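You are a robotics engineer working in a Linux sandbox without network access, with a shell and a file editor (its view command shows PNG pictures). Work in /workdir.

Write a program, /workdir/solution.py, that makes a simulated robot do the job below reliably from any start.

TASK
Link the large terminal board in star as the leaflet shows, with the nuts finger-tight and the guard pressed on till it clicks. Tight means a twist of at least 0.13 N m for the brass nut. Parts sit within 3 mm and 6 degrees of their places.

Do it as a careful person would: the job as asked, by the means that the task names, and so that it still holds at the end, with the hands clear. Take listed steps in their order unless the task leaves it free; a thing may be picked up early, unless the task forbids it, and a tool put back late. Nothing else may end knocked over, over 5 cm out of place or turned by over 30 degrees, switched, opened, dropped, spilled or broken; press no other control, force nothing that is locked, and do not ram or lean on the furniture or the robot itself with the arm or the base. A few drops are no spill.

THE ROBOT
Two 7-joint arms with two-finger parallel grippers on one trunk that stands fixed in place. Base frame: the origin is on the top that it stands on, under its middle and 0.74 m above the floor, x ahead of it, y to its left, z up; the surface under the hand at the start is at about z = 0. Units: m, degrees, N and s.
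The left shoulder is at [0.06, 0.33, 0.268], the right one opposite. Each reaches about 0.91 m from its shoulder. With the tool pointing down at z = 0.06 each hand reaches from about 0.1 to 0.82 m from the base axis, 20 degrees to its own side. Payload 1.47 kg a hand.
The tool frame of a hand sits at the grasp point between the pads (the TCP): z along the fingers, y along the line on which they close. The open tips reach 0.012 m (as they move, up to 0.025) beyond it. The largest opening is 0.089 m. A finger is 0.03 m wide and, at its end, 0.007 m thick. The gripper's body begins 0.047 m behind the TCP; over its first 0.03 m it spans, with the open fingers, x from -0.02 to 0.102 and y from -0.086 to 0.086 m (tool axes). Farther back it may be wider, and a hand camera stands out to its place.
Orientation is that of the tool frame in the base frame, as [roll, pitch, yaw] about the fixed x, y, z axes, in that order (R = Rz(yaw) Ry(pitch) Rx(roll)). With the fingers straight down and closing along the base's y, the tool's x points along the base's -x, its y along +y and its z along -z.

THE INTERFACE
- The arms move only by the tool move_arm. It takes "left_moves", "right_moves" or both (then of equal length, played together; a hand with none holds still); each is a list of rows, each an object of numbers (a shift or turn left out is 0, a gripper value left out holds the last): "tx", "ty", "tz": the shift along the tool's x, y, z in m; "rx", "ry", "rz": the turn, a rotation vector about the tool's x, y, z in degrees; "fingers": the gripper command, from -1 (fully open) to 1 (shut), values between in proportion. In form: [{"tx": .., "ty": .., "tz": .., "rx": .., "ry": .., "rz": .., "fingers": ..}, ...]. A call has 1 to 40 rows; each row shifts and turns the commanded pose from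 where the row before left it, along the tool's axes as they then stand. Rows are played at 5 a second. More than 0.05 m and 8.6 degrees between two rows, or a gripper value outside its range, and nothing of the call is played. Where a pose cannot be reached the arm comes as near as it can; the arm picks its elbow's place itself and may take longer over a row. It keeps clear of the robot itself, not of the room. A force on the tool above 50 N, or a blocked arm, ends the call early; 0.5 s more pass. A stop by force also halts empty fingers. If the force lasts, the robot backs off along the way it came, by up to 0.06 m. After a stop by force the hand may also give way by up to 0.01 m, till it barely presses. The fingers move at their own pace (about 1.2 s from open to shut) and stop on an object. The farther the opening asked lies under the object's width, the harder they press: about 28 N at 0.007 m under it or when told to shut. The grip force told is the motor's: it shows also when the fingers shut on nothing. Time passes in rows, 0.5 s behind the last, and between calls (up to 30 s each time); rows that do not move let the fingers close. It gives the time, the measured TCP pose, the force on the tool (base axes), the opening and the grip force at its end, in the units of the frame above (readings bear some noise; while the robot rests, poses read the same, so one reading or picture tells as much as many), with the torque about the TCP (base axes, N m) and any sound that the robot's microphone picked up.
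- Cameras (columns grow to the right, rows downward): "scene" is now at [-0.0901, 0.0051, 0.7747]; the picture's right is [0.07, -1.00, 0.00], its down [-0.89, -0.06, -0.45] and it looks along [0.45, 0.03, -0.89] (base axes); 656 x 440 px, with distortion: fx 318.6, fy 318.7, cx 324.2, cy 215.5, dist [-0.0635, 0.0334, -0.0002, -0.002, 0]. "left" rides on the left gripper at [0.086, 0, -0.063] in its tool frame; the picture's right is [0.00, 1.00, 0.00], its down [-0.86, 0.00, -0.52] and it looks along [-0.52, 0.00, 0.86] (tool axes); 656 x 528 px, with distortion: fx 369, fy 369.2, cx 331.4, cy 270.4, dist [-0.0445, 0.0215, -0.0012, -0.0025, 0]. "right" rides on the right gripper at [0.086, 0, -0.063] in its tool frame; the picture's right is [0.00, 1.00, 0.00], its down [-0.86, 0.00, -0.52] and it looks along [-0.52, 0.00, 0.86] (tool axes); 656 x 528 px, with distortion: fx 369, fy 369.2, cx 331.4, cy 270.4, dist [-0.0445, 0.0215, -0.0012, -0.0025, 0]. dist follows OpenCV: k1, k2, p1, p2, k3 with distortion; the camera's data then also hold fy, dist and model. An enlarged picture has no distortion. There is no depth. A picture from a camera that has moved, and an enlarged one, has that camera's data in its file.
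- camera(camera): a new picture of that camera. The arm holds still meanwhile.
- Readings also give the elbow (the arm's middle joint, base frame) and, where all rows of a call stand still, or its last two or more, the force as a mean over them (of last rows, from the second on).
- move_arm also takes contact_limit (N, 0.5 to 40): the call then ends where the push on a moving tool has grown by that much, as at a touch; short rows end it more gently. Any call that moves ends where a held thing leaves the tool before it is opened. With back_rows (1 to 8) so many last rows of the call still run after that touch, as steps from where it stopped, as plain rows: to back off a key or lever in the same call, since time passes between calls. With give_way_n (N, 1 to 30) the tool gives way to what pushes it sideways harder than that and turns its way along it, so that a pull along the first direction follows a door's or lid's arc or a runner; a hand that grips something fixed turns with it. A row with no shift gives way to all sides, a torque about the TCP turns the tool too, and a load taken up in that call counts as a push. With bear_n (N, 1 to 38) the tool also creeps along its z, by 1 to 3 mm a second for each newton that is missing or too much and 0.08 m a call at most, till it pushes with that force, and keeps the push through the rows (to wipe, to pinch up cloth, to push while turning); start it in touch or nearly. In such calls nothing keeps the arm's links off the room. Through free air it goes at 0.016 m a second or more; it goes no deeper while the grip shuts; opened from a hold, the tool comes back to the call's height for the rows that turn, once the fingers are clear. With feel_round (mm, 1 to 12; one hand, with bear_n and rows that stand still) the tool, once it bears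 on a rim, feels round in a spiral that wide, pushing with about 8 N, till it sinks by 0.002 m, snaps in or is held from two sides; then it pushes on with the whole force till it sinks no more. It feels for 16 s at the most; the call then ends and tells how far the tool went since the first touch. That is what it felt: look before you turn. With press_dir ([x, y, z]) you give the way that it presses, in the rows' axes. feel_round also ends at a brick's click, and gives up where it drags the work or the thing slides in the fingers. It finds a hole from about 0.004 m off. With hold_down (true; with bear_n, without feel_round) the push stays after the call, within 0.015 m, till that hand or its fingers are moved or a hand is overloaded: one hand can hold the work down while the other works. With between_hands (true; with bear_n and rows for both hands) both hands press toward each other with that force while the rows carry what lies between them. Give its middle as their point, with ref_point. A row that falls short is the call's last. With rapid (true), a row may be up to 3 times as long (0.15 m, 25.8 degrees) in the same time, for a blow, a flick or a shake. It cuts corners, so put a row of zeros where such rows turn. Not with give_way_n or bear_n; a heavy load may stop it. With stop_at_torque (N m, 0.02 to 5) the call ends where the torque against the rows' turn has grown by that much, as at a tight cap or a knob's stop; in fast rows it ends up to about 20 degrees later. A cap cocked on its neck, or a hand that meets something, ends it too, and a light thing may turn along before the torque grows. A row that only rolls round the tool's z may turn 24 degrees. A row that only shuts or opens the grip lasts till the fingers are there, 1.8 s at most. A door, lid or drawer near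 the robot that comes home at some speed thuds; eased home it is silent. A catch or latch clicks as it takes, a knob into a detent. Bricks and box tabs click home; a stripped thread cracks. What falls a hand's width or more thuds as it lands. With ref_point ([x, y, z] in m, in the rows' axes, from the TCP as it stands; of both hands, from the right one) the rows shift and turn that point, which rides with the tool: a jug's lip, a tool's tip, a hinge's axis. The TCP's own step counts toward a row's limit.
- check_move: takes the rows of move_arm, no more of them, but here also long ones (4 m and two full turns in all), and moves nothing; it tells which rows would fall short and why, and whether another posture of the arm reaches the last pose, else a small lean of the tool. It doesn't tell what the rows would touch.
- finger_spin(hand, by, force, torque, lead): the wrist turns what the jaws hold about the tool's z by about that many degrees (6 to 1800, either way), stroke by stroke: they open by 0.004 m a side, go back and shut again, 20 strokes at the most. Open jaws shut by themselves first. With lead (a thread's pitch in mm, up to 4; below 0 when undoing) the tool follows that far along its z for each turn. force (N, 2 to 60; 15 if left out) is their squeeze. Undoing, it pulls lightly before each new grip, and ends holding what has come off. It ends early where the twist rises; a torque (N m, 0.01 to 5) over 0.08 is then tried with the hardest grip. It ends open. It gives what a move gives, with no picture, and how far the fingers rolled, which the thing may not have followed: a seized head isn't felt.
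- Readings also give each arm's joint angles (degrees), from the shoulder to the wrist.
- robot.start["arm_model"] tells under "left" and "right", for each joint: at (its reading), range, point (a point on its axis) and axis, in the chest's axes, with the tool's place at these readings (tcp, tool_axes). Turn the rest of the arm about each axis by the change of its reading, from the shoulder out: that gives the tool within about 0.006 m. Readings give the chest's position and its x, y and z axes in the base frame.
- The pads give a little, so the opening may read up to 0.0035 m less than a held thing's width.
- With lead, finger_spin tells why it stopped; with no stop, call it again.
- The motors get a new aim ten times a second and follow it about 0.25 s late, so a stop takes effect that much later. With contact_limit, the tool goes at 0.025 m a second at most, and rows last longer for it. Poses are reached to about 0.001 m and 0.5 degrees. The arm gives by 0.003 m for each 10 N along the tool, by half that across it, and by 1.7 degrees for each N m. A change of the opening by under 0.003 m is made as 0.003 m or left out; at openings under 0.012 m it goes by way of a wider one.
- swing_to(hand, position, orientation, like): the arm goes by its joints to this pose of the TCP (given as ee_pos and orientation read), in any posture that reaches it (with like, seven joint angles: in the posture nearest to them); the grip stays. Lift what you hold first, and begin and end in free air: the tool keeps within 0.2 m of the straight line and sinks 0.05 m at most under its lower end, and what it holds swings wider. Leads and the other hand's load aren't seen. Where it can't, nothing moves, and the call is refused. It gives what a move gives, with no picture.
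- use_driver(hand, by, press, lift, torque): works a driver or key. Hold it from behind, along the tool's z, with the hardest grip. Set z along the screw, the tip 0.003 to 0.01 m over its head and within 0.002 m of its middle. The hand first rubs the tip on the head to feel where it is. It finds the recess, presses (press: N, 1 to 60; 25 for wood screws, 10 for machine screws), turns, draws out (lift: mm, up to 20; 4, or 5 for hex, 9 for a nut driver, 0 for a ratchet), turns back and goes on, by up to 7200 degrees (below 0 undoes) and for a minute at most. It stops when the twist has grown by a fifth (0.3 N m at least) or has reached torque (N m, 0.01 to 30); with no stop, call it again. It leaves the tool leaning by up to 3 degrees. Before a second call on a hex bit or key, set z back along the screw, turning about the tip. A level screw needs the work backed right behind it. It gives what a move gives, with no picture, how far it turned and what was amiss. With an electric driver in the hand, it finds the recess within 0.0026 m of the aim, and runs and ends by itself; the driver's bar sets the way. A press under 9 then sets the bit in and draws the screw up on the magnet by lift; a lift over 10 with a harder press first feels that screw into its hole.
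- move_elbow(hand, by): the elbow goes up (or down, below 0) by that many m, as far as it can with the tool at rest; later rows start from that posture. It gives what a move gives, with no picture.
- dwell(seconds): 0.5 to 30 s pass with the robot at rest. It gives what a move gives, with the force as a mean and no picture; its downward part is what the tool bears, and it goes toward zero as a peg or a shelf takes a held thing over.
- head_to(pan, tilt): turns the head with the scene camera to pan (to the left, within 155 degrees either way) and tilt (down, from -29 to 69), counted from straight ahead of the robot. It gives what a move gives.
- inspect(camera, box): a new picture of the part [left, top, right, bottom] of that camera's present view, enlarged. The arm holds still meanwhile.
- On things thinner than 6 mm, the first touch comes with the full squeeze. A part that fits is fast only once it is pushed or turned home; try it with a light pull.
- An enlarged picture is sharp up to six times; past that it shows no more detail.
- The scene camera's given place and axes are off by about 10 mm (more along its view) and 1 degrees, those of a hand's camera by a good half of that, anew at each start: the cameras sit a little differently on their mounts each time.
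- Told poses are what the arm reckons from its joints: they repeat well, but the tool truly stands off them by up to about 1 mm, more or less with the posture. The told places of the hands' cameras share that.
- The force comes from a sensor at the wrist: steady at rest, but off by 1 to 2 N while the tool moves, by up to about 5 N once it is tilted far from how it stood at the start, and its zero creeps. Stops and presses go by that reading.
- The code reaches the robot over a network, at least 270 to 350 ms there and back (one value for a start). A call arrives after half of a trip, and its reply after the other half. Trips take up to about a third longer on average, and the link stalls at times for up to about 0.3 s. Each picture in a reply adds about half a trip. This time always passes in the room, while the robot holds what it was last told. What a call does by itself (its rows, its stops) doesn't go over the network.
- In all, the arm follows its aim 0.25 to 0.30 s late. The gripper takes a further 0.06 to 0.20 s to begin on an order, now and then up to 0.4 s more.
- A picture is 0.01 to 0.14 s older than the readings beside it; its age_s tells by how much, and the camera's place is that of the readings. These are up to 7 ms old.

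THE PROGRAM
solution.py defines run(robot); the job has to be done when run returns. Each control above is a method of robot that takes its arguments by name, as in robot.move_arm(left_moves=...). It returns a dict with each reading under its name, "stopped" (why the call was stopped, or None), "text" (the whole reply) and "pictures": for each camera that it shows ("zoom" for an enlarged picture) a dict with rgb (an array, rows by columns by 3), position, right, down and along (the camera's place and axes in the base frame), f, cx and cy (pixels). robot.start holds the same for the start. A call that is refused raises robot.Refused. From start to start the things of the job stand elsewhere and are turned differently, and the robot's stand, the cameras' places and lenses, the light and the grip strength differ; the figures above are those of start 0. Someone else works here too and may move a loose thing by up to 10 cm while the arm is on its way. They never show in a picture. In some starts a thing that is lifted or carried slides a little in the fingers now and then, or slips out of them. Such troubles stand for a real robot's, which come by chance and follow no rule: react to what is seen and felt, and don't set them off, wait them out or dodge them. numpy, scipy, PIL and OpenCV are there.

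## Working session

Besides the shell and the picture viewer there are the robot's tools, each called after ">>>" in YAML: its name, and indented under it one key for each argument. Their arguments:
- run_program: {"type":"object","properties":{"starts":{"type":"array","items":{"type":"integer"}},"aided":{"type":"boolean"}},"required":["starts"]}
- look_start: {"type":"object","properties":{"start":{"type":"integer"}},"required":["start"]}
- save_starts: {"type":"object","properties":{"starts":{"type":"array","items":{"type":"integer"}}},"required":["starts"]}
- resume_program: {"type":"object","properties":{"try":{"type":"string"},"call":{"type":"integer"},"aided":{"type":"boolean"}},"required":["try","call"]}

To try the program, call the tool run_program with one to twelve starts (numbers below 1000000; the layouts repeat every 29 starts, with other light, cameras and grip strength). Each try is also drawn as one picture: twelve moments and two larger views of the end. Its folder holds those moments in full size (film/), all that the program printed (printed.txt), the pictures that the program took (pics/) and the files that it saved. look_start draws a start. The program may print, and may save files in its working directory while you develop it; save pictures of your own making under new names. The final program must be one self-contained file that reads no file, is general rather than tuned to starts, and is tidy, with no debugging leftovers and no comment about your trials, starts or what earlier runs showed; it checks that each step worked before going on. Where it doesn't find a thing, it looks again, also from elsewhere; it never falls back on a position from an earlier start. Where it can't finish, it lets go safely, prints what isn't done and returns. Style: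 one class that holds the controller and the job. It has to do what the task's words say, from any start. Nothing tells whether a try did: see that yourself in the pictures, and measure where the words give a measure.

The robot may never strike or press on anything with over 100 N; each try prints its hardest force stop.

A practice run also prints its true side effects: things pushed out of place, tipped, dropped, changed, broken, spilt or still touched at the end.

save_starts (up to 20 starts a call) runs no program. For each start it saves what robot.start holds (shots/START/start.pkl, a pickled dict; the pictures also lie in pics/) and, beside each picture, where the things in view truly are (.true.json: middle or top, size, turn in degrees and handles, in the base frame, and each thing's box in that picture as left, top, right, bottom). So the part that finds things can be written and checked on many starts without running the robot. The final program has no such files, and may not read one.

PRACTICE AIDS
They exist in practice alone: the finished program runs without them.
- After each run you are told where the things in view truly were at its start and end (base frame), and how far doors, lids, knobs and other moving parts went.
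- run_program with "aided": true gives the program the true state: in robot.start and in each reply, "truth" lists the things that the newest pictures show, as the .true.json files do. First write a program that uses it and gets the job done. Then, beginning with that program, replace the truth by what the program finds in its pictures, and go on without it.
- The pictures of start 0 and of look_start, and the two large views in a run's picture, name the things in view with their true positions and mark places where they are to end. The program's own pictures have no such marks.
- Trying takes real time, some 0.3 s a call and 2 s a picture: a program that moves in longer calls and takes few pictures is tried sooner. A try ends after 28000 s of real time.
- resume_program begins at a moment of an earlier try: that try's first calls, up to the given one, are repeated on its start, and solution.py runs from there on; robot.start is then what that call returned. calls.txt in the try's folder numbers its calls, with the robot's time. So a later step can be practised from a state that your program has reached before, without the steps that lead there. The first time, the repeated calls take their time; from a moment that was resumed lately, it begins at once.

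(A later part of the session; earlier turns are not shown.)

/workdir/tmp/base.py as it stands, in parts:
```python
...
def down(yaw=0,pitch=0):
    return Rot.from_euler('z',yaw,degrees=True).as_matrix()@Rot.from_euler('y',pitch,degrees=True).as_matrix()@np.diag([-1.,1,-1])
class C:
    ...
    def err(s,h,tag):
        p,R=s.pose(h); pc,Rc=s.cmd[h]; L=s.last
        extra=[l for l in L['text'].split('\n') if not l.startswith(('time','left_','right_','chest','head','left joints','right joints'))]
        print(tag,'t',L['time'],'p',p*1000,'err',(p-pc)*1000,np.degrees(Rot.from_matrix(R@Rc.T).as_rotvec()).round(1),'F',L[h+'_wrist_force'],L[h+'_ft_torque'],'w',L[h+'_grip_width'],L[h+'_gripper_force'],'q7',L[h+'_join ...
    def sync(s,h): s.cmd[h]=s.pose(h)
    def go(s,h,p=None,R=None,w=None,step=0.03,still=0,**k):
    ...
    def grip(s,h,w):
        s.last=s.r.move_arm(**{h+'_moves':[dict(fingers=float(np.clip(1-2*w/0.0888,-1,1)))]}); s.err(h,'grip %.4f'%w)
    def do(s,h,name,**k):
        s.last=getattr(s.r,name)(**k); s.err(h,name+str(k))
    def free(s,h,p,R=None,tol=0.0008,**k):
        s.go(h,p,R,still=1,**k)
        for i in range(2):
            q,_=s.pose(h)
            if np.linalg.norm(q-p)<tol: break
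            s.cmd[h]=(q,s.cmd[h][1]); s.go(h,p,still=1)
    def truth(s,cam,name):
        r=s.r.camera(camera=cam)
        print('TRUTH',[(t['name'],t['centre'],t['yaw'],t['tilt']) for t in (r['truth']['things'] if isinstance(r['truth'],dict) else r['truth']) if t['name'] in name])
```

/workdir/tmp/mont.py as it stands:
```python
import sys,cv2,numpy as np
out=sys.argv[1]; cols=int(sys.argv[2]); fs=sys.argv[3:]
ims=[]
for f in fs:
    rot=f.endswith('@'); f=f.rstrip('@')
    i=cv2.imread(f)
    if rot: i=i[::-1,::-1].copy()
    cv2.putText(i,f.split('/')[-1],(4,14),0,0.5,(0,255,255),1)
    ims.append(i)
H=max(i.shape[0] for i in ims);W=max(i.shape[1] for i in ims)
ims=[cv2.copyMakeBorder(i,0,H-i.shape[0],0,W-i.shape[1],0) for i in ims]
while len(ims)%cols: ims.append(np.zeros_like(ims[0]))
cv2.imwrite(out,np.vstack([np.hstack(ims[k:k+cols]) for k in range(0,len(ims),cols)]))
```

View /workdir/tmp/a.png

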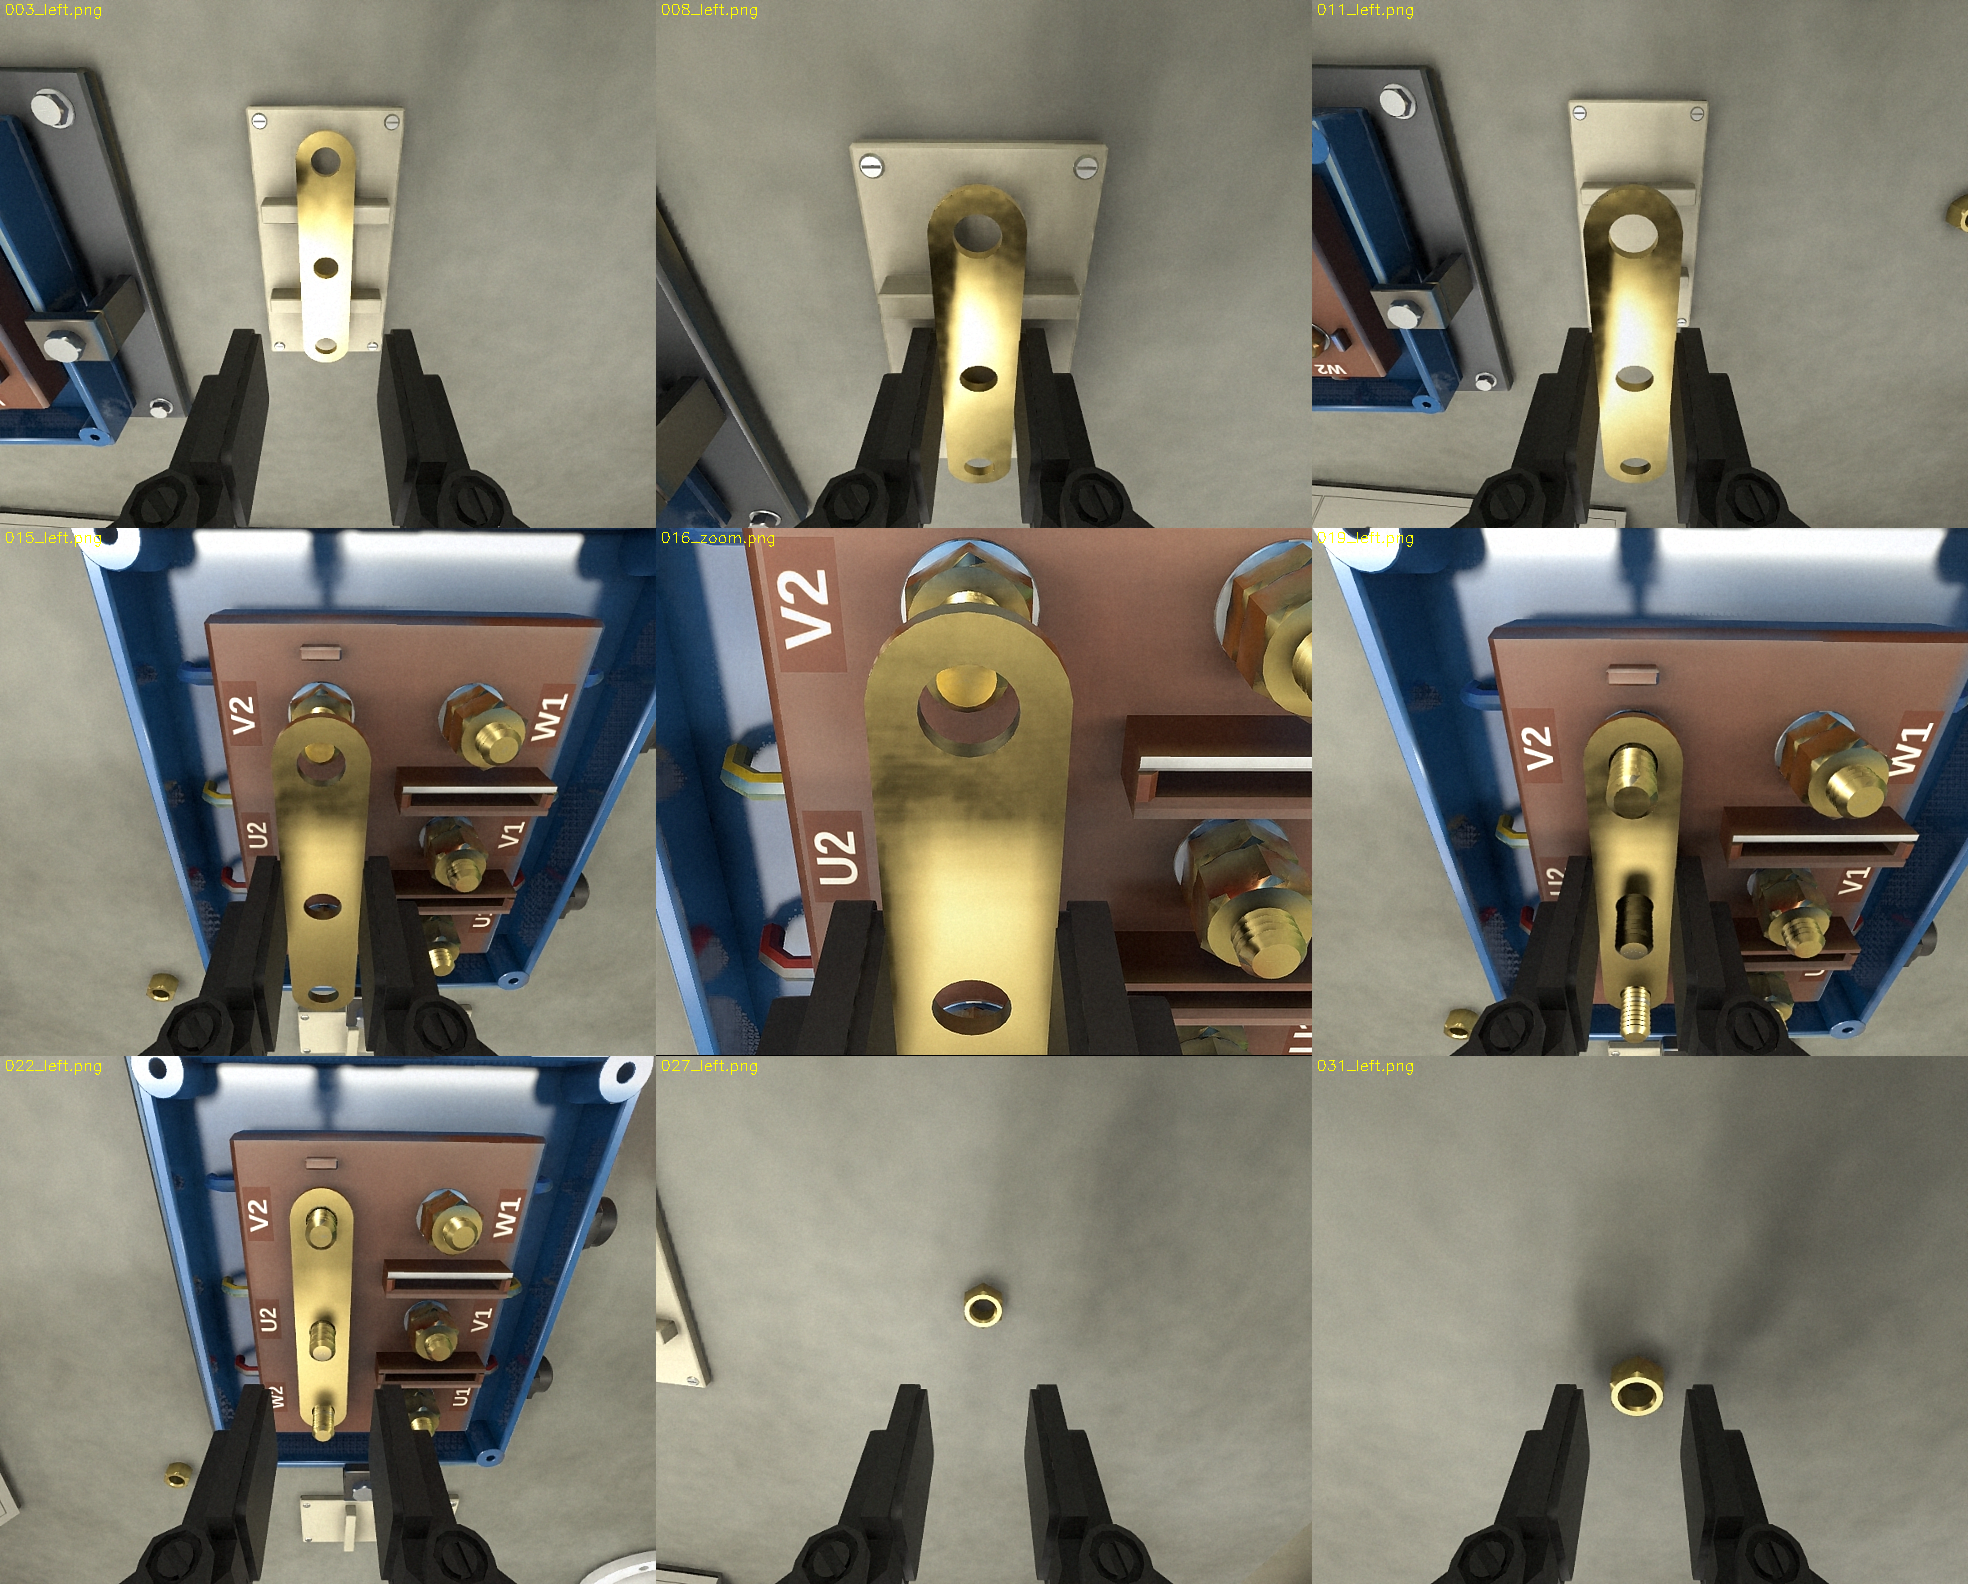

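View /workdir/tmp/b.png

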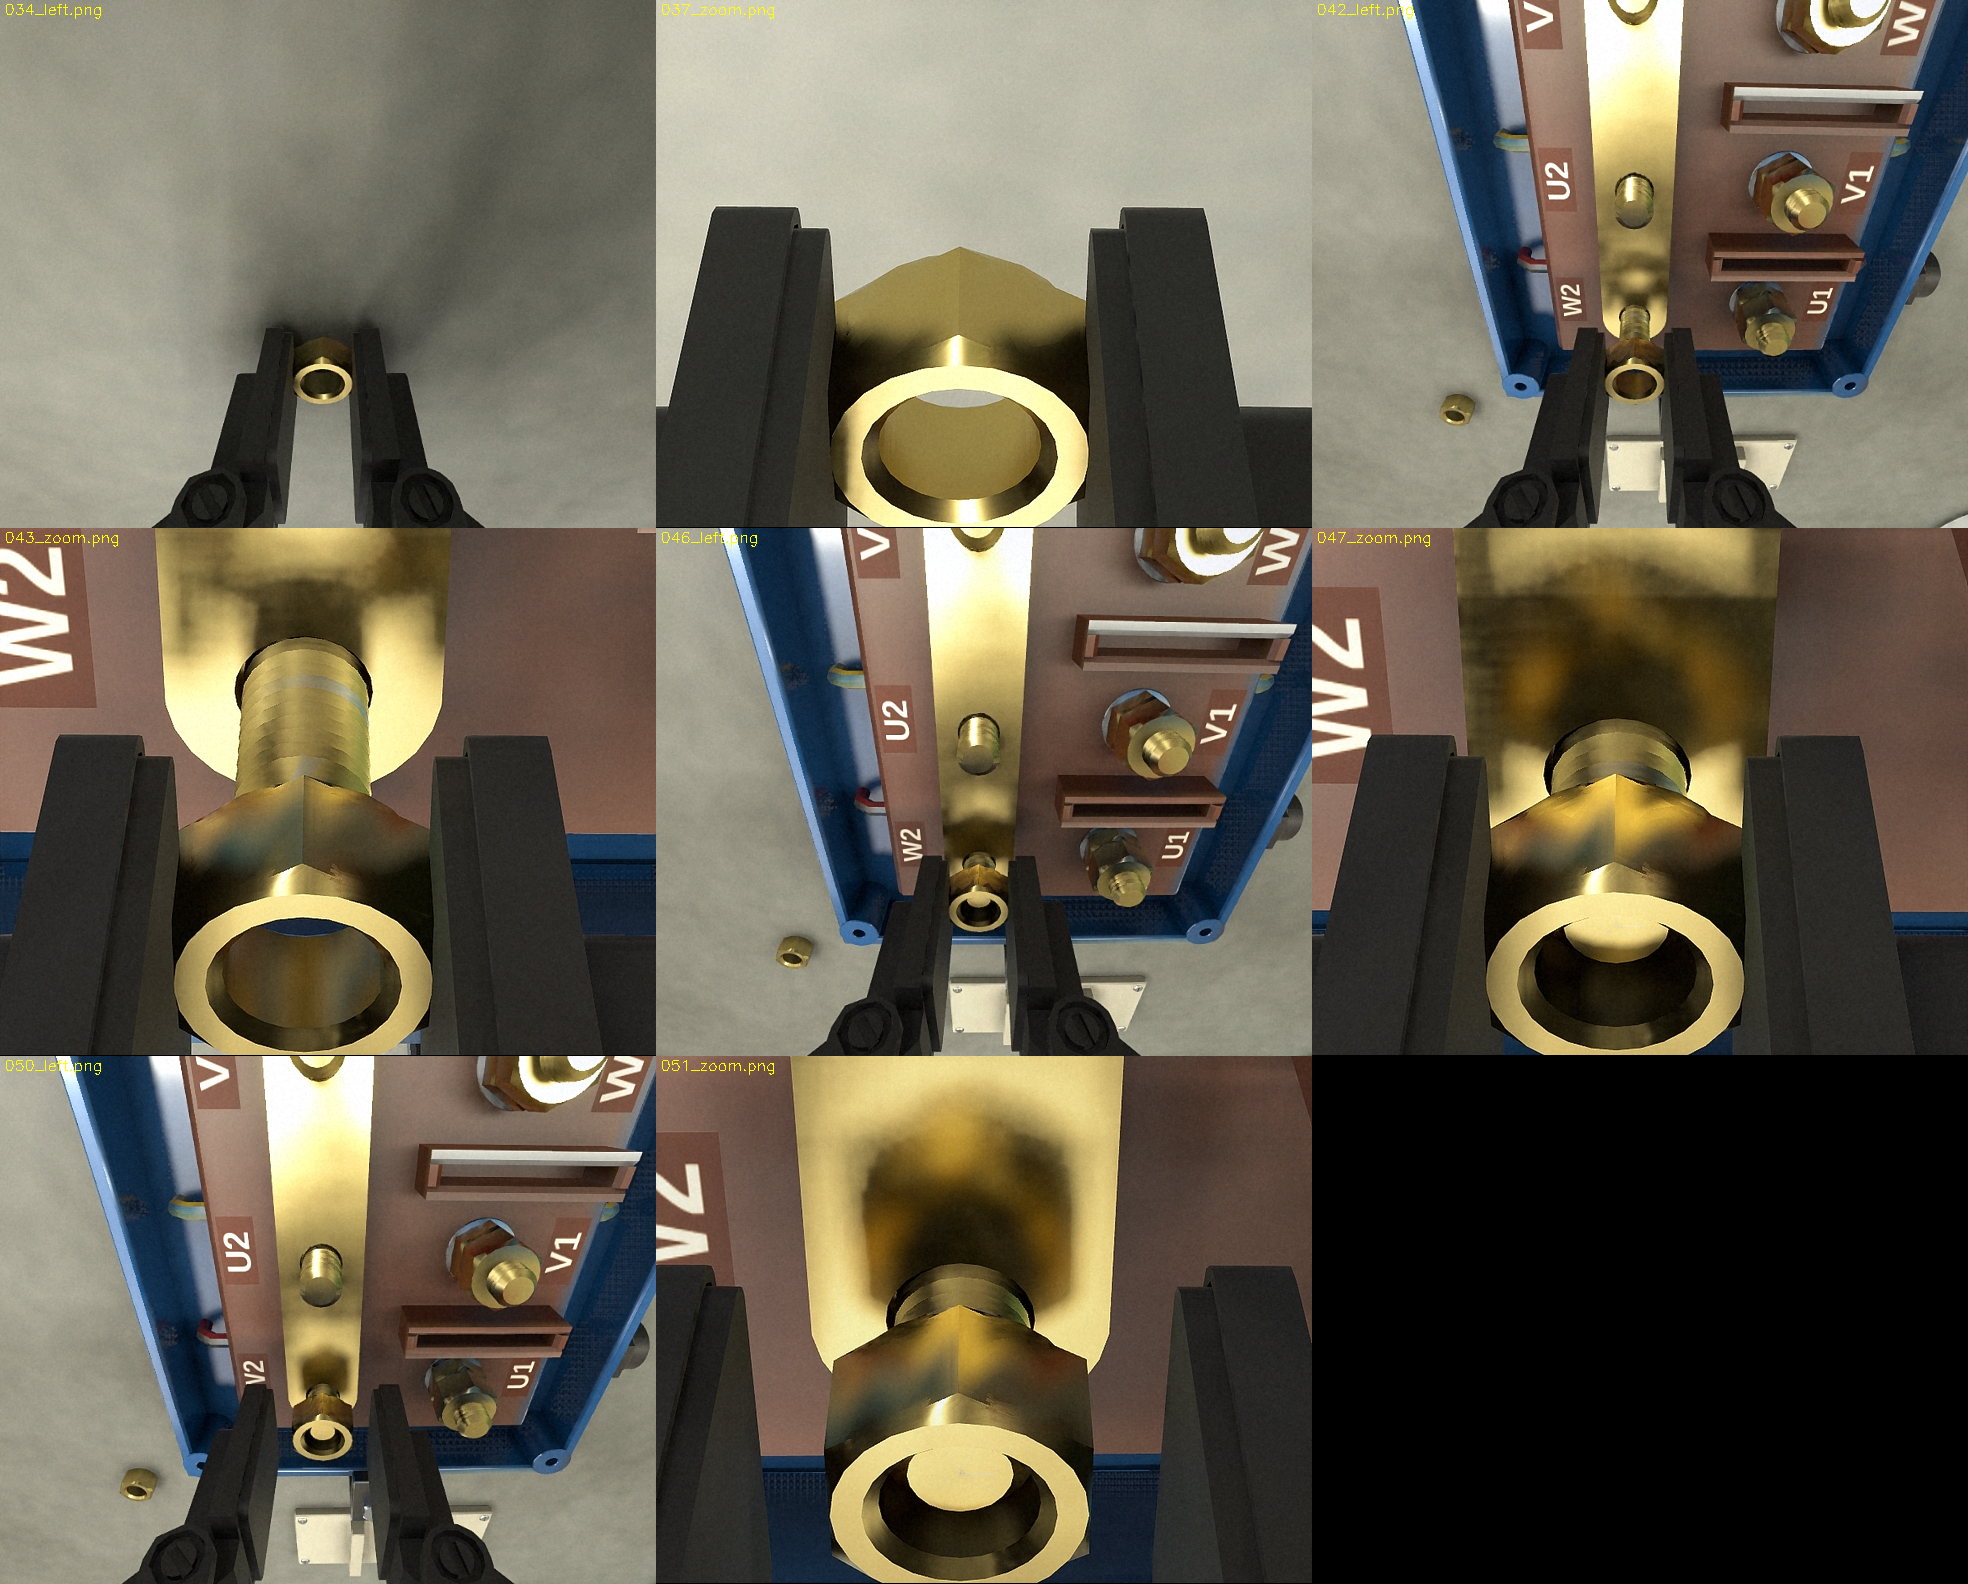

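```bash
cd /workdir; cat tmp/base.py - > solution.py <<'E'
F=lambda w: float(1-2*w/0.0888)
def run(robot):
    c=C(robot); h='left'
    def rows(r,tag,**k):
        c.last=robot.move_arm(left_moves=r,**k); c.err(h,tag); print('   ',c.last['left_joint angles'])
    rows([dict(rz=-22.5)]*8,'back')
    for i in range(4):
        rows([dict(fingers=F(0.012))],'shut')
        n=10 if i==0 else 13; a=240 if i==0 else 300
        if i==1:
            for j in range(3): rows([dict(rz=20,tz=20/360*0.0015)]*5,'turn',stop_at_torque=0.1)
        else: rows([dict(rz=a/n,tz=a/n/360*0.0015)]*n,'turn',stop_at_torque=0.1)
        c.truth(h,['brass nut'])
        rows([dict(fingers=F(0.025))]+[dict(rz=-300/13)]*13,'back')
    rows([dict(rz=20)]*6,'mid')
    c.do(h,'finger_spin',hand=h,by=1000,lead=1.5,torque=0.2)
    c.truth(h,['brass nut'])
    robot.inspect(camera=h,box=[258,290,388,420])
    c.sync(h); c.go(h,[0.3825,0.045,0.2]); c.go(h,[0.35,0.3,0.25],down(120))
    h='right'
    c.go(h,[0.295,-0.202,0.14],down(0),w=0.02)
    robot.camera(camera=h)
    c.free(h,[0.295,-0.202,0.09])
    c.go(h,[0.295,-0.202,0.064],step=0.003,contact_limit=4)
    c.grip(h,0.0)
    robot.camera(camera=h)
    c.go(h,[0.295,-0.202,0.15],step=0.01)
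    c.go(h,[0.335,0.0225,0.15])
    c.free(h,[0.335,0.0225,0.113])
    c.truth(h,['phase barrier'])
    c.go(h,[0.335,0.0225,0.08],step=0.001,contact_limit=6)
    c.truth(h,['phase barrier'])
    c.sync(h); c.go(h,still=8,bear_n=15)
    c.truth(h,['phase barrier'])
    c.grip(h,0.014)
    c.go(h,[0.335,0.0225,0.16])
    c.truth(h,['phase barrier'])
    c.free(h,[0.219,-0.117,0.14],down(-82),w=0.05)
    robot.camera(camera=h)
    c.free(h,[0.219,-0.117,0.07])
    c.go(h,[0.219,-0.117,0.040],step=0.003,contact_limit=4)
    c.grip(h,0.022)
    robot.camera(camera=h)
    c.go(h,[0.219,-0.117,0.16],step=0.01)
    c.go(h,[0.3825,0,0.16],down(-90))
    c.free(h,[0.3825,0,0.108])
    c.truth(h,['finger guard'])
    c.go(h,[0.3825,0.0,0.07],step=0.001,contact_limit=4)
    c.truth(h,['finger guard'])
    c.sync(h)
    for f in (6,10,15,22):
        c.go(h,still=6,bear_n=f)
        c.truth(h,['finger guard'])
E
```

```text
(no output)
```

>>> resume_program:
  try: "007_start1"
  call: 41
  aided: true

```text
start 1: the program ran to its end; ended at 249 s after 64 calls; force stops 0; side effects: tb guard is still touched; picture: runs/008_start1/film.png
truly, at the start (base frame, m): star link middle [0.34, 0.21, 0.018], turned 0.0 degrees; phase barrier middle [0.295, -0.202, 0.03], turned -90.0 degrees; phase barrier middle [0.295, -0.258, 0.03], turned -90.0 degrees; brass nut middle [0.328, 0.378, 0.005], turned -171.0 degrees; brass nut middle [0.154, 0.057, 0.005], turned 142.0 degrees; brass nut middle [0.489, 0.15, 0.005], turned -111.0 degrees; finger guard middle [0.219, -0.117, 0.016], turned -82.0 degrees; leaflet middle [0.686, -0.025, 0.133], turned -100.0 degrees
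truly, at the end (base frame, m): star link middle [0.383, -0.001, 0.046], turned 90.0 degrees; phase barrier middle [0.335, 0.023, 0.06], turned -90.0 degrees; phase barrier middle [0.295, -0.258, 0.03], turned -90.0 degrees; brass nut middle [0.383, 0.045, 0.052], turned -106.0 degrees; brass nut middle [0.154, 0.057, 0.005], turned 142.0 degrees; brass nut middle [0.489, 0.15, 0.005], turned -111.0 degrees; finger guard middle [0.383, 0.0, 0.052], turned -90.0 degrees; leaflet middle [0.686, -0.025, 0.133], turned -100.0 degrees
se barrier', [0.335, 0.023, 0.06], -90.0, 0), ('phase barrier', [0.295, -0.258, 0.03], -90.0, 0)]
go {} t 216.0 p [ 219.2 -116.8  122.6] err [  0.2   0.2 -17.4] [-0.1 -0.1  0. ] F [0.5, 0.7, -0.3] [-0.11, 0.06, 0.01] w 0.05 0.1 q7 -22.9 []
go {} t 217.2 p [ 219.2 -117.2  140.4] err [ 0.2 -0.2  0.4] [-0.1 -0.1  0.1] F [0.7, 0.4, -0.5] [-0.07, 0.09, 0.0] w 0.05 0.1 q7 -22.4 []
go {} t 219.3 p [ 219.2 -117.3   70.2] err [ 0.2 -0.3  0.2] [-0.   0.2  0. ] F [0.5, 0.3, -0.4] [-0.06, 0.06, 0.0] w 0.05 0.0 q7 -23.2 []
go {'contact_limit': 4} t 222.4 p [ 219.1 -117.2   40.9] err [ 0.1 -0.2  0.9] [0.1 0.2 0. ] F [0.6, 0.3, -0.1] [-0.05, 0.07, 0.0] w 0.05 0.2 q7 -24.5 []
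grip 0.0220 t 224.8 p [ 219.  -117.1   41. ] err [ 0.  -0.1  1. ] [0.1 0.2 0. ] F [0.8, 0.3, 0.0] [-0.04, 0.1, 0.0] w 0.0304 27.3 q7 -24.6 []
go {} t 228.5 p [ 219.3 -117.7  160.7] err [ 0.3 -0.7  0.7] [0.1 0.2 0. ] F [0.7, 0.3, -0.7] [-0.05, 0.1, 0.0] w 0.0304 27.4 q7 -22.8 []
go {} t 230.9 p [382.6   0.2 159.6] err [ 0.1  0.2 -0.4] [-0.1 -0.2  0.2] F [0.7, 0.3, -0.5] [-0.06, 0.1, 0.0] w 0.0304 27.4 q7 -48.8 []
go {} t 232.4 p [383.1  -0.4 108. ] err [ 0.6 -0.4  0. ] [-0.1 -0.1  0.2] F [0.7, 0.5, -0.3] [-0.08, 0.11, 0.0] w 0.0304 27.4 q7 -56.3 []
TRUTH [('finger guard', [0.383, 0.0, 0.072], -90.0, 1)]
go {'contact_limit': 4} t 238.1 p [382.2  -0.4  89.1] err [-0.3 -0.4 19.1] [-0.2 -0.1  0.2] F [0.3, 0.2, 0.7] [-0.12, 0.13, 0.0] w 0.0304 27.4 q7 -58.6 ["stopped in row 22 (right hand): the force on the tool changed by as much as was asked; the commanded pose now lies on the row's line, as far along as the tool got"]
TRUTH [('finger guard', [0.383, 0.0, 0.053], -90.0, 0)]
go {'bear_n': 6} t 240.8 p [382.3  -0.1  88.7] err [ 0.1  0.3 -0.4] [-0.2 -0.  -0. ] F [-1.7, -1.3, 5.3] [-0.28, 0.13, 0.0] w 0.0304 26.9 q7 -58.4 []
TRUTH [('finger guard', [0.383, 0.0, 0.053], -90.0, 0)]
go {'bear_n': 10} t 243.6 p [382.4   0.1  88.7] err [ 0.2  0.5 -0.4] [-0.3  0.1 -0. ] F [-3.7, -3.2, 10.4] [-0.34, 0.17, 0.0] w 0.0304 27.1 q7 -58.4 []
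TRUTH [('finger guard', [0.383, 0.0, 0.053], -90.0, 0)]
go {'bear_n': 15} t 246.3 p [382.8   0.3  88.4] err [ 0.6  0.7 -0.7] [-0.3  0.1 -0. ] F [-5.5, -4.9, 15.5] [-0.4, 0.21, 0.0] w 0.0304 26.4 q7 -58.5 []
TRUTH [('finger guard', [0.383, 0.001, 0.053], -90.0, 0)]
go {'bear_n': 22} t 248.9 p [382.3  -0.2  87.4] err [ 0.1  0.2 -1.7] [-0.2  0.2 -0. ] F [-9.5, -7.6, 21.9] [-0.39, 0.25, -0.01] w 0.0304 27.0 q7 -58.6 ['heard: snap']
TRUTH [('finger guard', [0.383, 0.0, 0.052], -90.0, 0)]
```

```bash
cd /workdir; D=$(ls -d runs/* | tail -1); cat $D/printed.txt; ls $D/pics/*.png; python3 tmp/mont.py tmp/a.png 3 $(ls $D/pics/*.png | tail -n 16 | head -9);python3 tmp/mont.py tmp/b.png 3 $(ls $D/pics/*.png | tail -n 7)
```

```text
back t 86.1 p [382.6  44.7  81.1] err [-0.2 -0.3 -0.5] [  -0.5   -0.5 -179.9] F [0.2, -0.1, -0.3] [0.0, 0.04, 0.0] w 0.0272 0.1 q7 131.6 []
    [38.5, 6.4, 3.0, 136.3, -0.3, 37.1, 131.6]
shut t 88.3 p [382.6  44.6  81.1] err [-0.2 -0.4 -0.5] [  0.5   0.5 179.9] F [-0.2, 0.0, 0.0] [0.0, 0.01, 0.0] w 0.0172 16.3 q7 131.4 []
    [38.4, 6.5, 3.0, 136.3, -0.3, 37.1, 131.4]
turn t 91.6 p [383.   45.2  79.8] err [ 0.2  0.2 -1.8] [ -0.2   0.  -60.1] F [0.0, 3.0, 0.6] [0.14, -0.01, 0.02] w 0.0172 15.8 q7 -106.0 []
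    [19.5, 7.3, 21.7, 135.9, -4.1, 37.6, -106.0]
TRUTH [('brass nut', [0.382, 0.045, 0.058], 30.0, 0), ('brass nut', [0.154, 0.057, 0.005], 142.0, 0), ('brass nut', [0.489, 0.15, 0.005], -111.0, 0)]
back t 96.7 p [383.5  44.7  80.2] err [ 0.7 -0.3 -1.4] [  -0.5   -0.3 -119.7] F [0.6, -0.2, -0.2] [0.01, 0.07, -0.01] w 0.0256 0.0 q7 174.9 []
    [105.3, 15.6, -63.8, 135.2, 22.5, 40.1, 174.9]
shut t 99.0 p [383.1  44.9  80.3] err [ 0.3 -0.1 -1.3] [  -0.4   -0.2 -119.7] F [0.0, -0.2, 0.0] [0.03, 0.02, 0.01] w 0.0168 16.5 q7 175.2 []
    [105.4, 15.5, -63.9, 135.3, 22.1, 40.0, 175.2]
turn t 100.8 p [382.3  44.6  79.9] err [-0.5 -0.4 -1.7] [  0.7   0.  140.1] F [-0.1, 0.1, 0.1] [0.0, 0.03, 0.01] w 0.0168 16.7 q7 83.3 []
    [86.6, 9.5, -44.9, 135.9, 11.0, 38.0, 83.3]
turn t 102.8 p [382.1  45.4  79.5] err [-0.7  0.4 -2.1] [ 0.3 -0.2 40.2] F [-0.2, 2.1, 0.4] [0.03, 0.06, 0.0] w 0.0172 16.6 q7 -13.9 []
    [74.9, 8.0, -33.3, 136.2, 7.2, 37.5, -13.9]
turn t 104.6 p [383.   45.5  79.1] err [ 0.2  0.5 -2.5] [ -0.1  -0.1 -59.9] F [-0.7, 3.2, 0.8] [-0.01, -0.01, 0.02] w 0.0172 16.4 q7 -112.8 []
    [68.0, 7.7, -26.5, 136.0, 5.6, 37.4, -112.8]
TRUTH [('brass nut', [0.383, 0.045, 0.057], 90.0, 0), ('brass nut', [0.154, 0.057, 0.005], 142.0, 0), ('brass nut', [0.489, 0.15, 0.005], -111.0, 0)]
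back t 108.9 p [382.7  45.   78.7] err [-0.1  0.  -2.9] [  -0.4   -0.7 -119.7] F [0.1, -0.2, -0.1] [0.02, 0.02, 0.0] w 0.0256 0.0 q7 172.5 []
    [108.5, 17.6, -66.9, 135.4, 25.9, 40.2, 172.5]
shut t 111.2 p [382.7  45.1  78.6] err [-0.1  0.1 -3. ] [  -0.3   -0.6 -119.9] F [0.2, -0.1, 0.0] [0.04, 0.0, 0.0] w 0.0172 16.3 q7 172.4 []
    [108.4, 17.6, -66.8, 135.4, 25.7, 40.2, 172.4]
turn t 114.6 p [382.8  45.3  77.1] err [ 0.   0.3 -4.5] [ -0.1  -0.1 -60.1] F [0.7, 1.2, -0.1] [0.0, 0.0, 0.02] w 0.0172 16.7 q7 -112.9 []
    [65.8, 7.8, -24.3, 136.1, 5.4, 37.1, -112.9]
TRUTH [('brass nut', [0.383, 0.045, 0.056], 150.0, 0), ('brass nut', [0.154, 0.057, 0.005], 142.0, 0), ('brass nut', [0.489, 0.15, 0.005], -111.0, 0)]
back t 118.9 p [382.6  45.2  77.8] err [-0.2  0.2 -3.8] [  -0.3   -0.5 -119.6] F [0.1, -0.2, -0.3] [0.03, 0.02, 0.0] w 0.0256 0.1 q7 169.6 []
    [111.3, 20.6, -69.8, 135.0, 30.0, 41.6, 169.6]
shut t 120.9 p [382.4  45.3  77.6] err [-0.4  0.3 -4. ] [  -0.3   -0.3 -119.9] F [0.1, 0.0, 0.1] [0.01, 0.01, -0.01] w 0.0168 16.0 q7 169.5 []
    [111.2, 20.6, -69.7, 135.0, 29.8, 41.6, 169.5]
turn t 124.4 p [382.5  45.2  76.2] err [-0.3  0.2 -5.4] [  0.1  -0.3 -59.6] F [0.2, -0.4, -0.1] [0.04, 0.02, -0.01] w 0.0172 16.5 q7 -112.5 []
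    [68.2, 8.0, -26.5, 136.3, 5.7, 36.7, -112.5]
TRUTH [('brass nut', [0.382, 0.045, 0.055], -149.0, 0), ('brass nut', [0.154, 0.057, 0.005], 142.0, 0), ('brass nut', [0.489, 0.15, 0.005], -111.0, 0)]
back t 129.0 p [382.6  44.8  75.6] err [-0.2 -0.2 -6. ] [  -0.5   -0.4 -119.5] F [-0.1, 0.0, 0.0] [0.0, -0.03, 0.0] w 0.0256 0.1 q7 168.4 []
    [111.6, 21.9, -70.2, 134.8, 32.0, 42.0, 168.4]
mid t 131.0 p [382.8  45.3  76.3] err [ 0.   0.3 -5.3] [  0.6  -0.1 120.1] F [0.3, -0.1, -0.1] [0.01, 0.04, 0.01] w 0.0256 0.1 q7 60.9 []
    [91.1, 11.2, -49.5, 135.8, 14.0, 37.9, 60.9]
finger_spin{'hand': 'left', 'by': 1000, 'lead': 1.5, 'torque': 0.2} t 179.9 p [382.5  45.2  73.3] err [-0.3  0.2 -8.3] [-0.3 -0.  45.3] F [0.0, 0.0, -0.2] [-0.02, 0.0, 0.01] w 0.0264 0.1 q7 -4.2 ['fingers rolled: 657.0', 'strokes: 6', 'stopped: the twist at the wrist rose to the torque asked for']
TRUTH [('brass nut', [0.383, 0.045, 0.052], -106.0, 0), ('brass nut', [0.154, 0.057, 0.005], 142.0, 0), ('brass nut', [0.489, 0.15, 0.005], -111.0, 0)]
go {} t 182.6 p [382.6  45.1 200.3] err [0.1 0.1 0.3] [ 0.  -0.1  0. ] F [-0.1, -0.2, 0.0] [0.01, -0.02, 0.01] w 0.0264 0.1 q7 -3.9 []
go {} t 185.3 p [349.9 300.9 249.9] err [-0.1  0.9 -0.1] [-0.1  0.1  0.2] F [-0.1, -0.3, 0.0] [0.04, -0.02, 0.01] w 0.0264 0.2 q7 -41.8 []
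go {} t 187.7 p [ 294.2 -202.3  140.4] err [-0.8 -0.3  0.4] [ 0.   0.3 -0.1] F [0.6, 0.6, -0.1] [-0.07, 0.06, -0.01] w 0.02 0.0 q7 -115.8 []
go {} t 189.6 p [ 294.4 -202.3   90.5] err [-0.6 -0.3  0.5] [-0.1  0.  -0.1] F [0.5, 0.4, -0.4] [-0.06, 0.07, 0.01] w 0.02 0.0 q7 -114.4 []
go {} t 190.9 p [ 295.  -202.4   90.2] err [ 0.  -0.4  0.2] [-0.   0.  -0.1] F [0.5, 0.2, -0.2] [-0.04, 0.08, 0.01] w 0.02 0.1 q7 -114.5 []
go {'contact_limit': 4} t 193.5 p [ 295.  -202.2   64. ] err [ 0.  -0.2  0. ] [-0.1  0.  -0.1] F [0.4, 0.3, -0.2] [-0.04, 0.06, 0.0] w 0.02 0.0 q7 -112.9 []
grip 0.0000 t 195.2 p [ 295.  -202.1   64. ] err [ 0.  -0.1  0. ] [-0.   0.  -0.1] F [0.4, 0.4, -0.4] [-0.06, 0.06, 0.0] w 0.004 26.2 q7 -112.9 []
go {} t 198.2 p [ 294.6 -202.3  150.4] err [-0.4 -0.3  0.4] [-0.   0.  -0.1] F [0.5, 0.1, -0.5] [-0.02, 0.07, 0.0] w 0.004 25.7 q7 -115.9 []
go {} t 200.7 p [335.5  23.5 151.2] err [0.5 1.  1.2] [-0.1 -0.2  0.1] F [1.0, 0.7, -0.4] [-0.11, 0.15, 0.01] w 0.004 25.5 q7 -117.7 []
go {} t 202.2 p [334.7  22.8 112.4] err [-0.3  0.3 -0.6] [-0.1 -0.1 -0. ] F [0.5, 0.3, -0.3] [-0.06, 0.07, 0.0] w 0.004 25.7 q7 -111.2 []
TRUTH [('phase barrier', [0.335, 0.023, 0.079], -90.0, 0), ('phase barrier', [0.295, -0.258, 0.03], -90.0, 0)]
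go {'contact_limit': 6} t 205.6 p [334.9  22.9 105.3] err [-0.1  0.4 25.3] [-0.1 -0.1 -0. ] F [0.7, 0.0, 0.4] [-0.1, 0.07, 0.01] w 0.004 26.1 q7 -108.5 ["stopped in row 11 (right hand): the force on the tool changed by as much as was asked; the commanded pose now lies on the row's line, as far along as the tool got"]
TRUTH [('phase barrier', [0.335, 0.023, 0.072], -90.0, 0), ('phase barrier', [0.295, -0.258, 0.03], -90.0, 0)]
go {'bear_n': 15} t 208.7 p [335.2  23.4  93.6] err [  0.3   0.5 -11.7] [-0.2  0.1  0.1] F [-3.0, -3.8, 13.8] [-0.24, 0.26, -0.02] w 0.004 25.0 q7 -106.6 []
TRUTH [('phase barrier', [0.335, 0.023, 0.06], -90.0, 1), ('phase barrier', [0.295, -0.258, 0.03], -90.0, 0)]
grip 0.0140 t 211.0 p [335.1  23.2  93.6] err [  0.2   0.3 -11.7] [-0.3  0.1  0.1] F [0.6, 0.2, -0.2] [-0.04, 0.08, -0.01] w 0.014 0.1 q7 -106.5 []
go {} t 212.3 p [334.9  22.8 142.2] err [ -0.1   0.3 -17.8] [ 0.3 -0.   0. ] F [0.6, 0.2, -0.4] [-0.05, 0.08, 0.0] w 0.014 0.0 q7 -112.9 []
TRUTH [('phase barrier', [0.335, 0.023, 0.06], -90.0, 0), ('phase barrier', [0.295, -0.258, 0.03], -90.0, 0)]
go {} t 216.0 p [ 219.2 -116.8  122.6] err [  0.2   0.2 -17.4] [-0.1 -0.1  0. ] F [0.5, 0.7, -0.3] [-0.11, 0.06, 0.01] w 0.05 0.1 q7 -22.9 []
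go {} t 217.2 p [ 219.2 -117.2  140.4] err [ 0.2 -0.2  0.4] [-0.1 -0.1  0.1] F [0.7, 0.4, -0.5] [-0.07, 0.09, 0.0] w 0.05 0.1 q7 -22.4 []
go {} t 219.3 p [ 219.2 -117.3   70.2] err [ 0.2 -0.3  0.2] [-0.   0.2  0. ] F [0.5, 0.3, -0.4] [-0.06, 0.06, 0.0] w 0.05 0.0 q7 -23.2 []
go {'contact_limit': 4} t 222.4 p [ 219.1 -117.2   40.9] err [ 0.1 -0.2  0.9] [0.1 0.2 0. ] F [0.6, 0.3, -0.1] [-0.05, 0.07, 0.0] w 0.05 0.2 q7 -24.5 []
grip 0.0220 t 224.8 p [ 219.  -117.1   41. ] err [ 0.  -0.1  1. ] [0.1 0.2 0. ] F [0.8, 0.3, 0.0] [-0.04, 0.1, 0.0] w 0.0304 27.3 q7 -24.6 []
go {} t 228.5 p [ 219.3 -117.7  160.7] err [ 0.3 -0.7  0.7] [0.1 0.2 0. ] F [0.7, 0.3, -0.7] [-0.05, 0.1, 0.0] w 0.0304 27.4 q7 -22.8 []
go {} t 230.9 p [382.6   0.2 159.6] err [ 0.1  0.2 -0.4] [-0.1 -0.2  0.2] F [0.7, 0.3, -0.5] [-0.06, 0.1, 0.0] w 0.0304 27.4 q7 -48.8 []
go {} t 232.4 p [383.1  -0.4 108. ] err [ 0.6 -0.4  0. ] [-0.1 -0.1  0.2] F [0.7, 0.5, -0.3] [-0.08, 0.11, 0.0] w 0.0304 27.4 q7 -56.3 []
TRUTH [('finger guard', [0.383, 0.0, 0.072], -90.0, 1)]
go {'contact_limit': 4} t 238.1 p [382.2  -0.4  89.1] err [-0.3 -0.4 19.1] [-0.2 -0.1  0.2] F [0.3, 0.2, 0.7] [-0.12, 0.13, 0.0] w 0.0304 27.4 q7 -58.6 ["stopped in row 22 (right hand): the force on the tool changed by as much as was asked; the commanded pose now lies on the row's line, as far along as the tool got"]
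TRUTH [('finger guard', [0.383, 0.0, 0.053], -90.0, 0)]
go {'bear_n': 6} t 240.8 p [382.3  -0.1  88.7] err [ 0.1  0.3 -0.4] [-0.2 -0.  -0. ] F [-1.7, -1.3, 5.3] [-0.28, 0.13, 0.0] w 0.0304 26.9 q7 -58.4 []
TRUTH [('finger guard', [0.383, 0.0, 0.053], -90.0, 0)]
go {'bear_n': 10} t 243.6 p [382.4   0.1  88.7] err [ 0.2  0.5 -0.4] [-0.3  0.1 -0. ] F [-3.7, -3.2, 10.4] [-0.34, 0.17, 0.0] w 0.0304 27.1 q7 -58.4 []
TRUTH [('finger guard', [0.383, 0.0, 0.053], -90.0, 0)]
go {'bear_n': 15} t 246.3 p [382.8   0.3  88.4] err [ 0.6  0.7 -0.7] [-0.3  0.1 -0. ] F [-5.5, -4.9, 15.5] [-0.4, 0.21, 0.0] w 0.0304 26.4 q7 -58.5 []
TRUTH [('finger guard', [0.383, 0.001, 0.053], -90.0, 0)]
go {'bear_n': 22} t 248.9 p [382.3  -0.2  87.4] err [ 0.1  0.2 -1.7] [-0.2  0.2 -0. ] F [-9.5, -7.6, 21.9] [-0.39, 0.25, -0.01] w 0.0304 27.0 q7 -58.6 ['heard: snap']
TRUTH [('finger guard', [0.383, 0.0, 0.052], -90.0, 0)]
runs/008_start1/pics/052_zoom.png
runs/008_start1/pics/057_left.png
runs/008_start1/pics/065_left.png
runs/008_start1/pics/070_left.png
runs/008_start1/pics/076_left.png
runs/008_start1/pics/082_left.png
runs/008_start1/pics/083_zoom.png
runs/008_start1/pics/087_right.png
runs/008_start1/pics/093_right.png
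runs/008_start1/pics/098_right.png
runs/008_start1/pics/100_right.png
runs/008_start1/pics/102_right.png
runs/008_start1/pics/106_right.png
runs/008_start1/pics/109_right.png
runs/008_start1/pics/114_right.png
runs/008_start1/pics/118_right.png
runs/008_start1/pics/121_right.png
runs/008_start1/pics/123_right.png
runs/008_start1/pics/125_right.png
runs/008_start1/pics/127_right.png
runs/008_start1/pics/129_right.png
```

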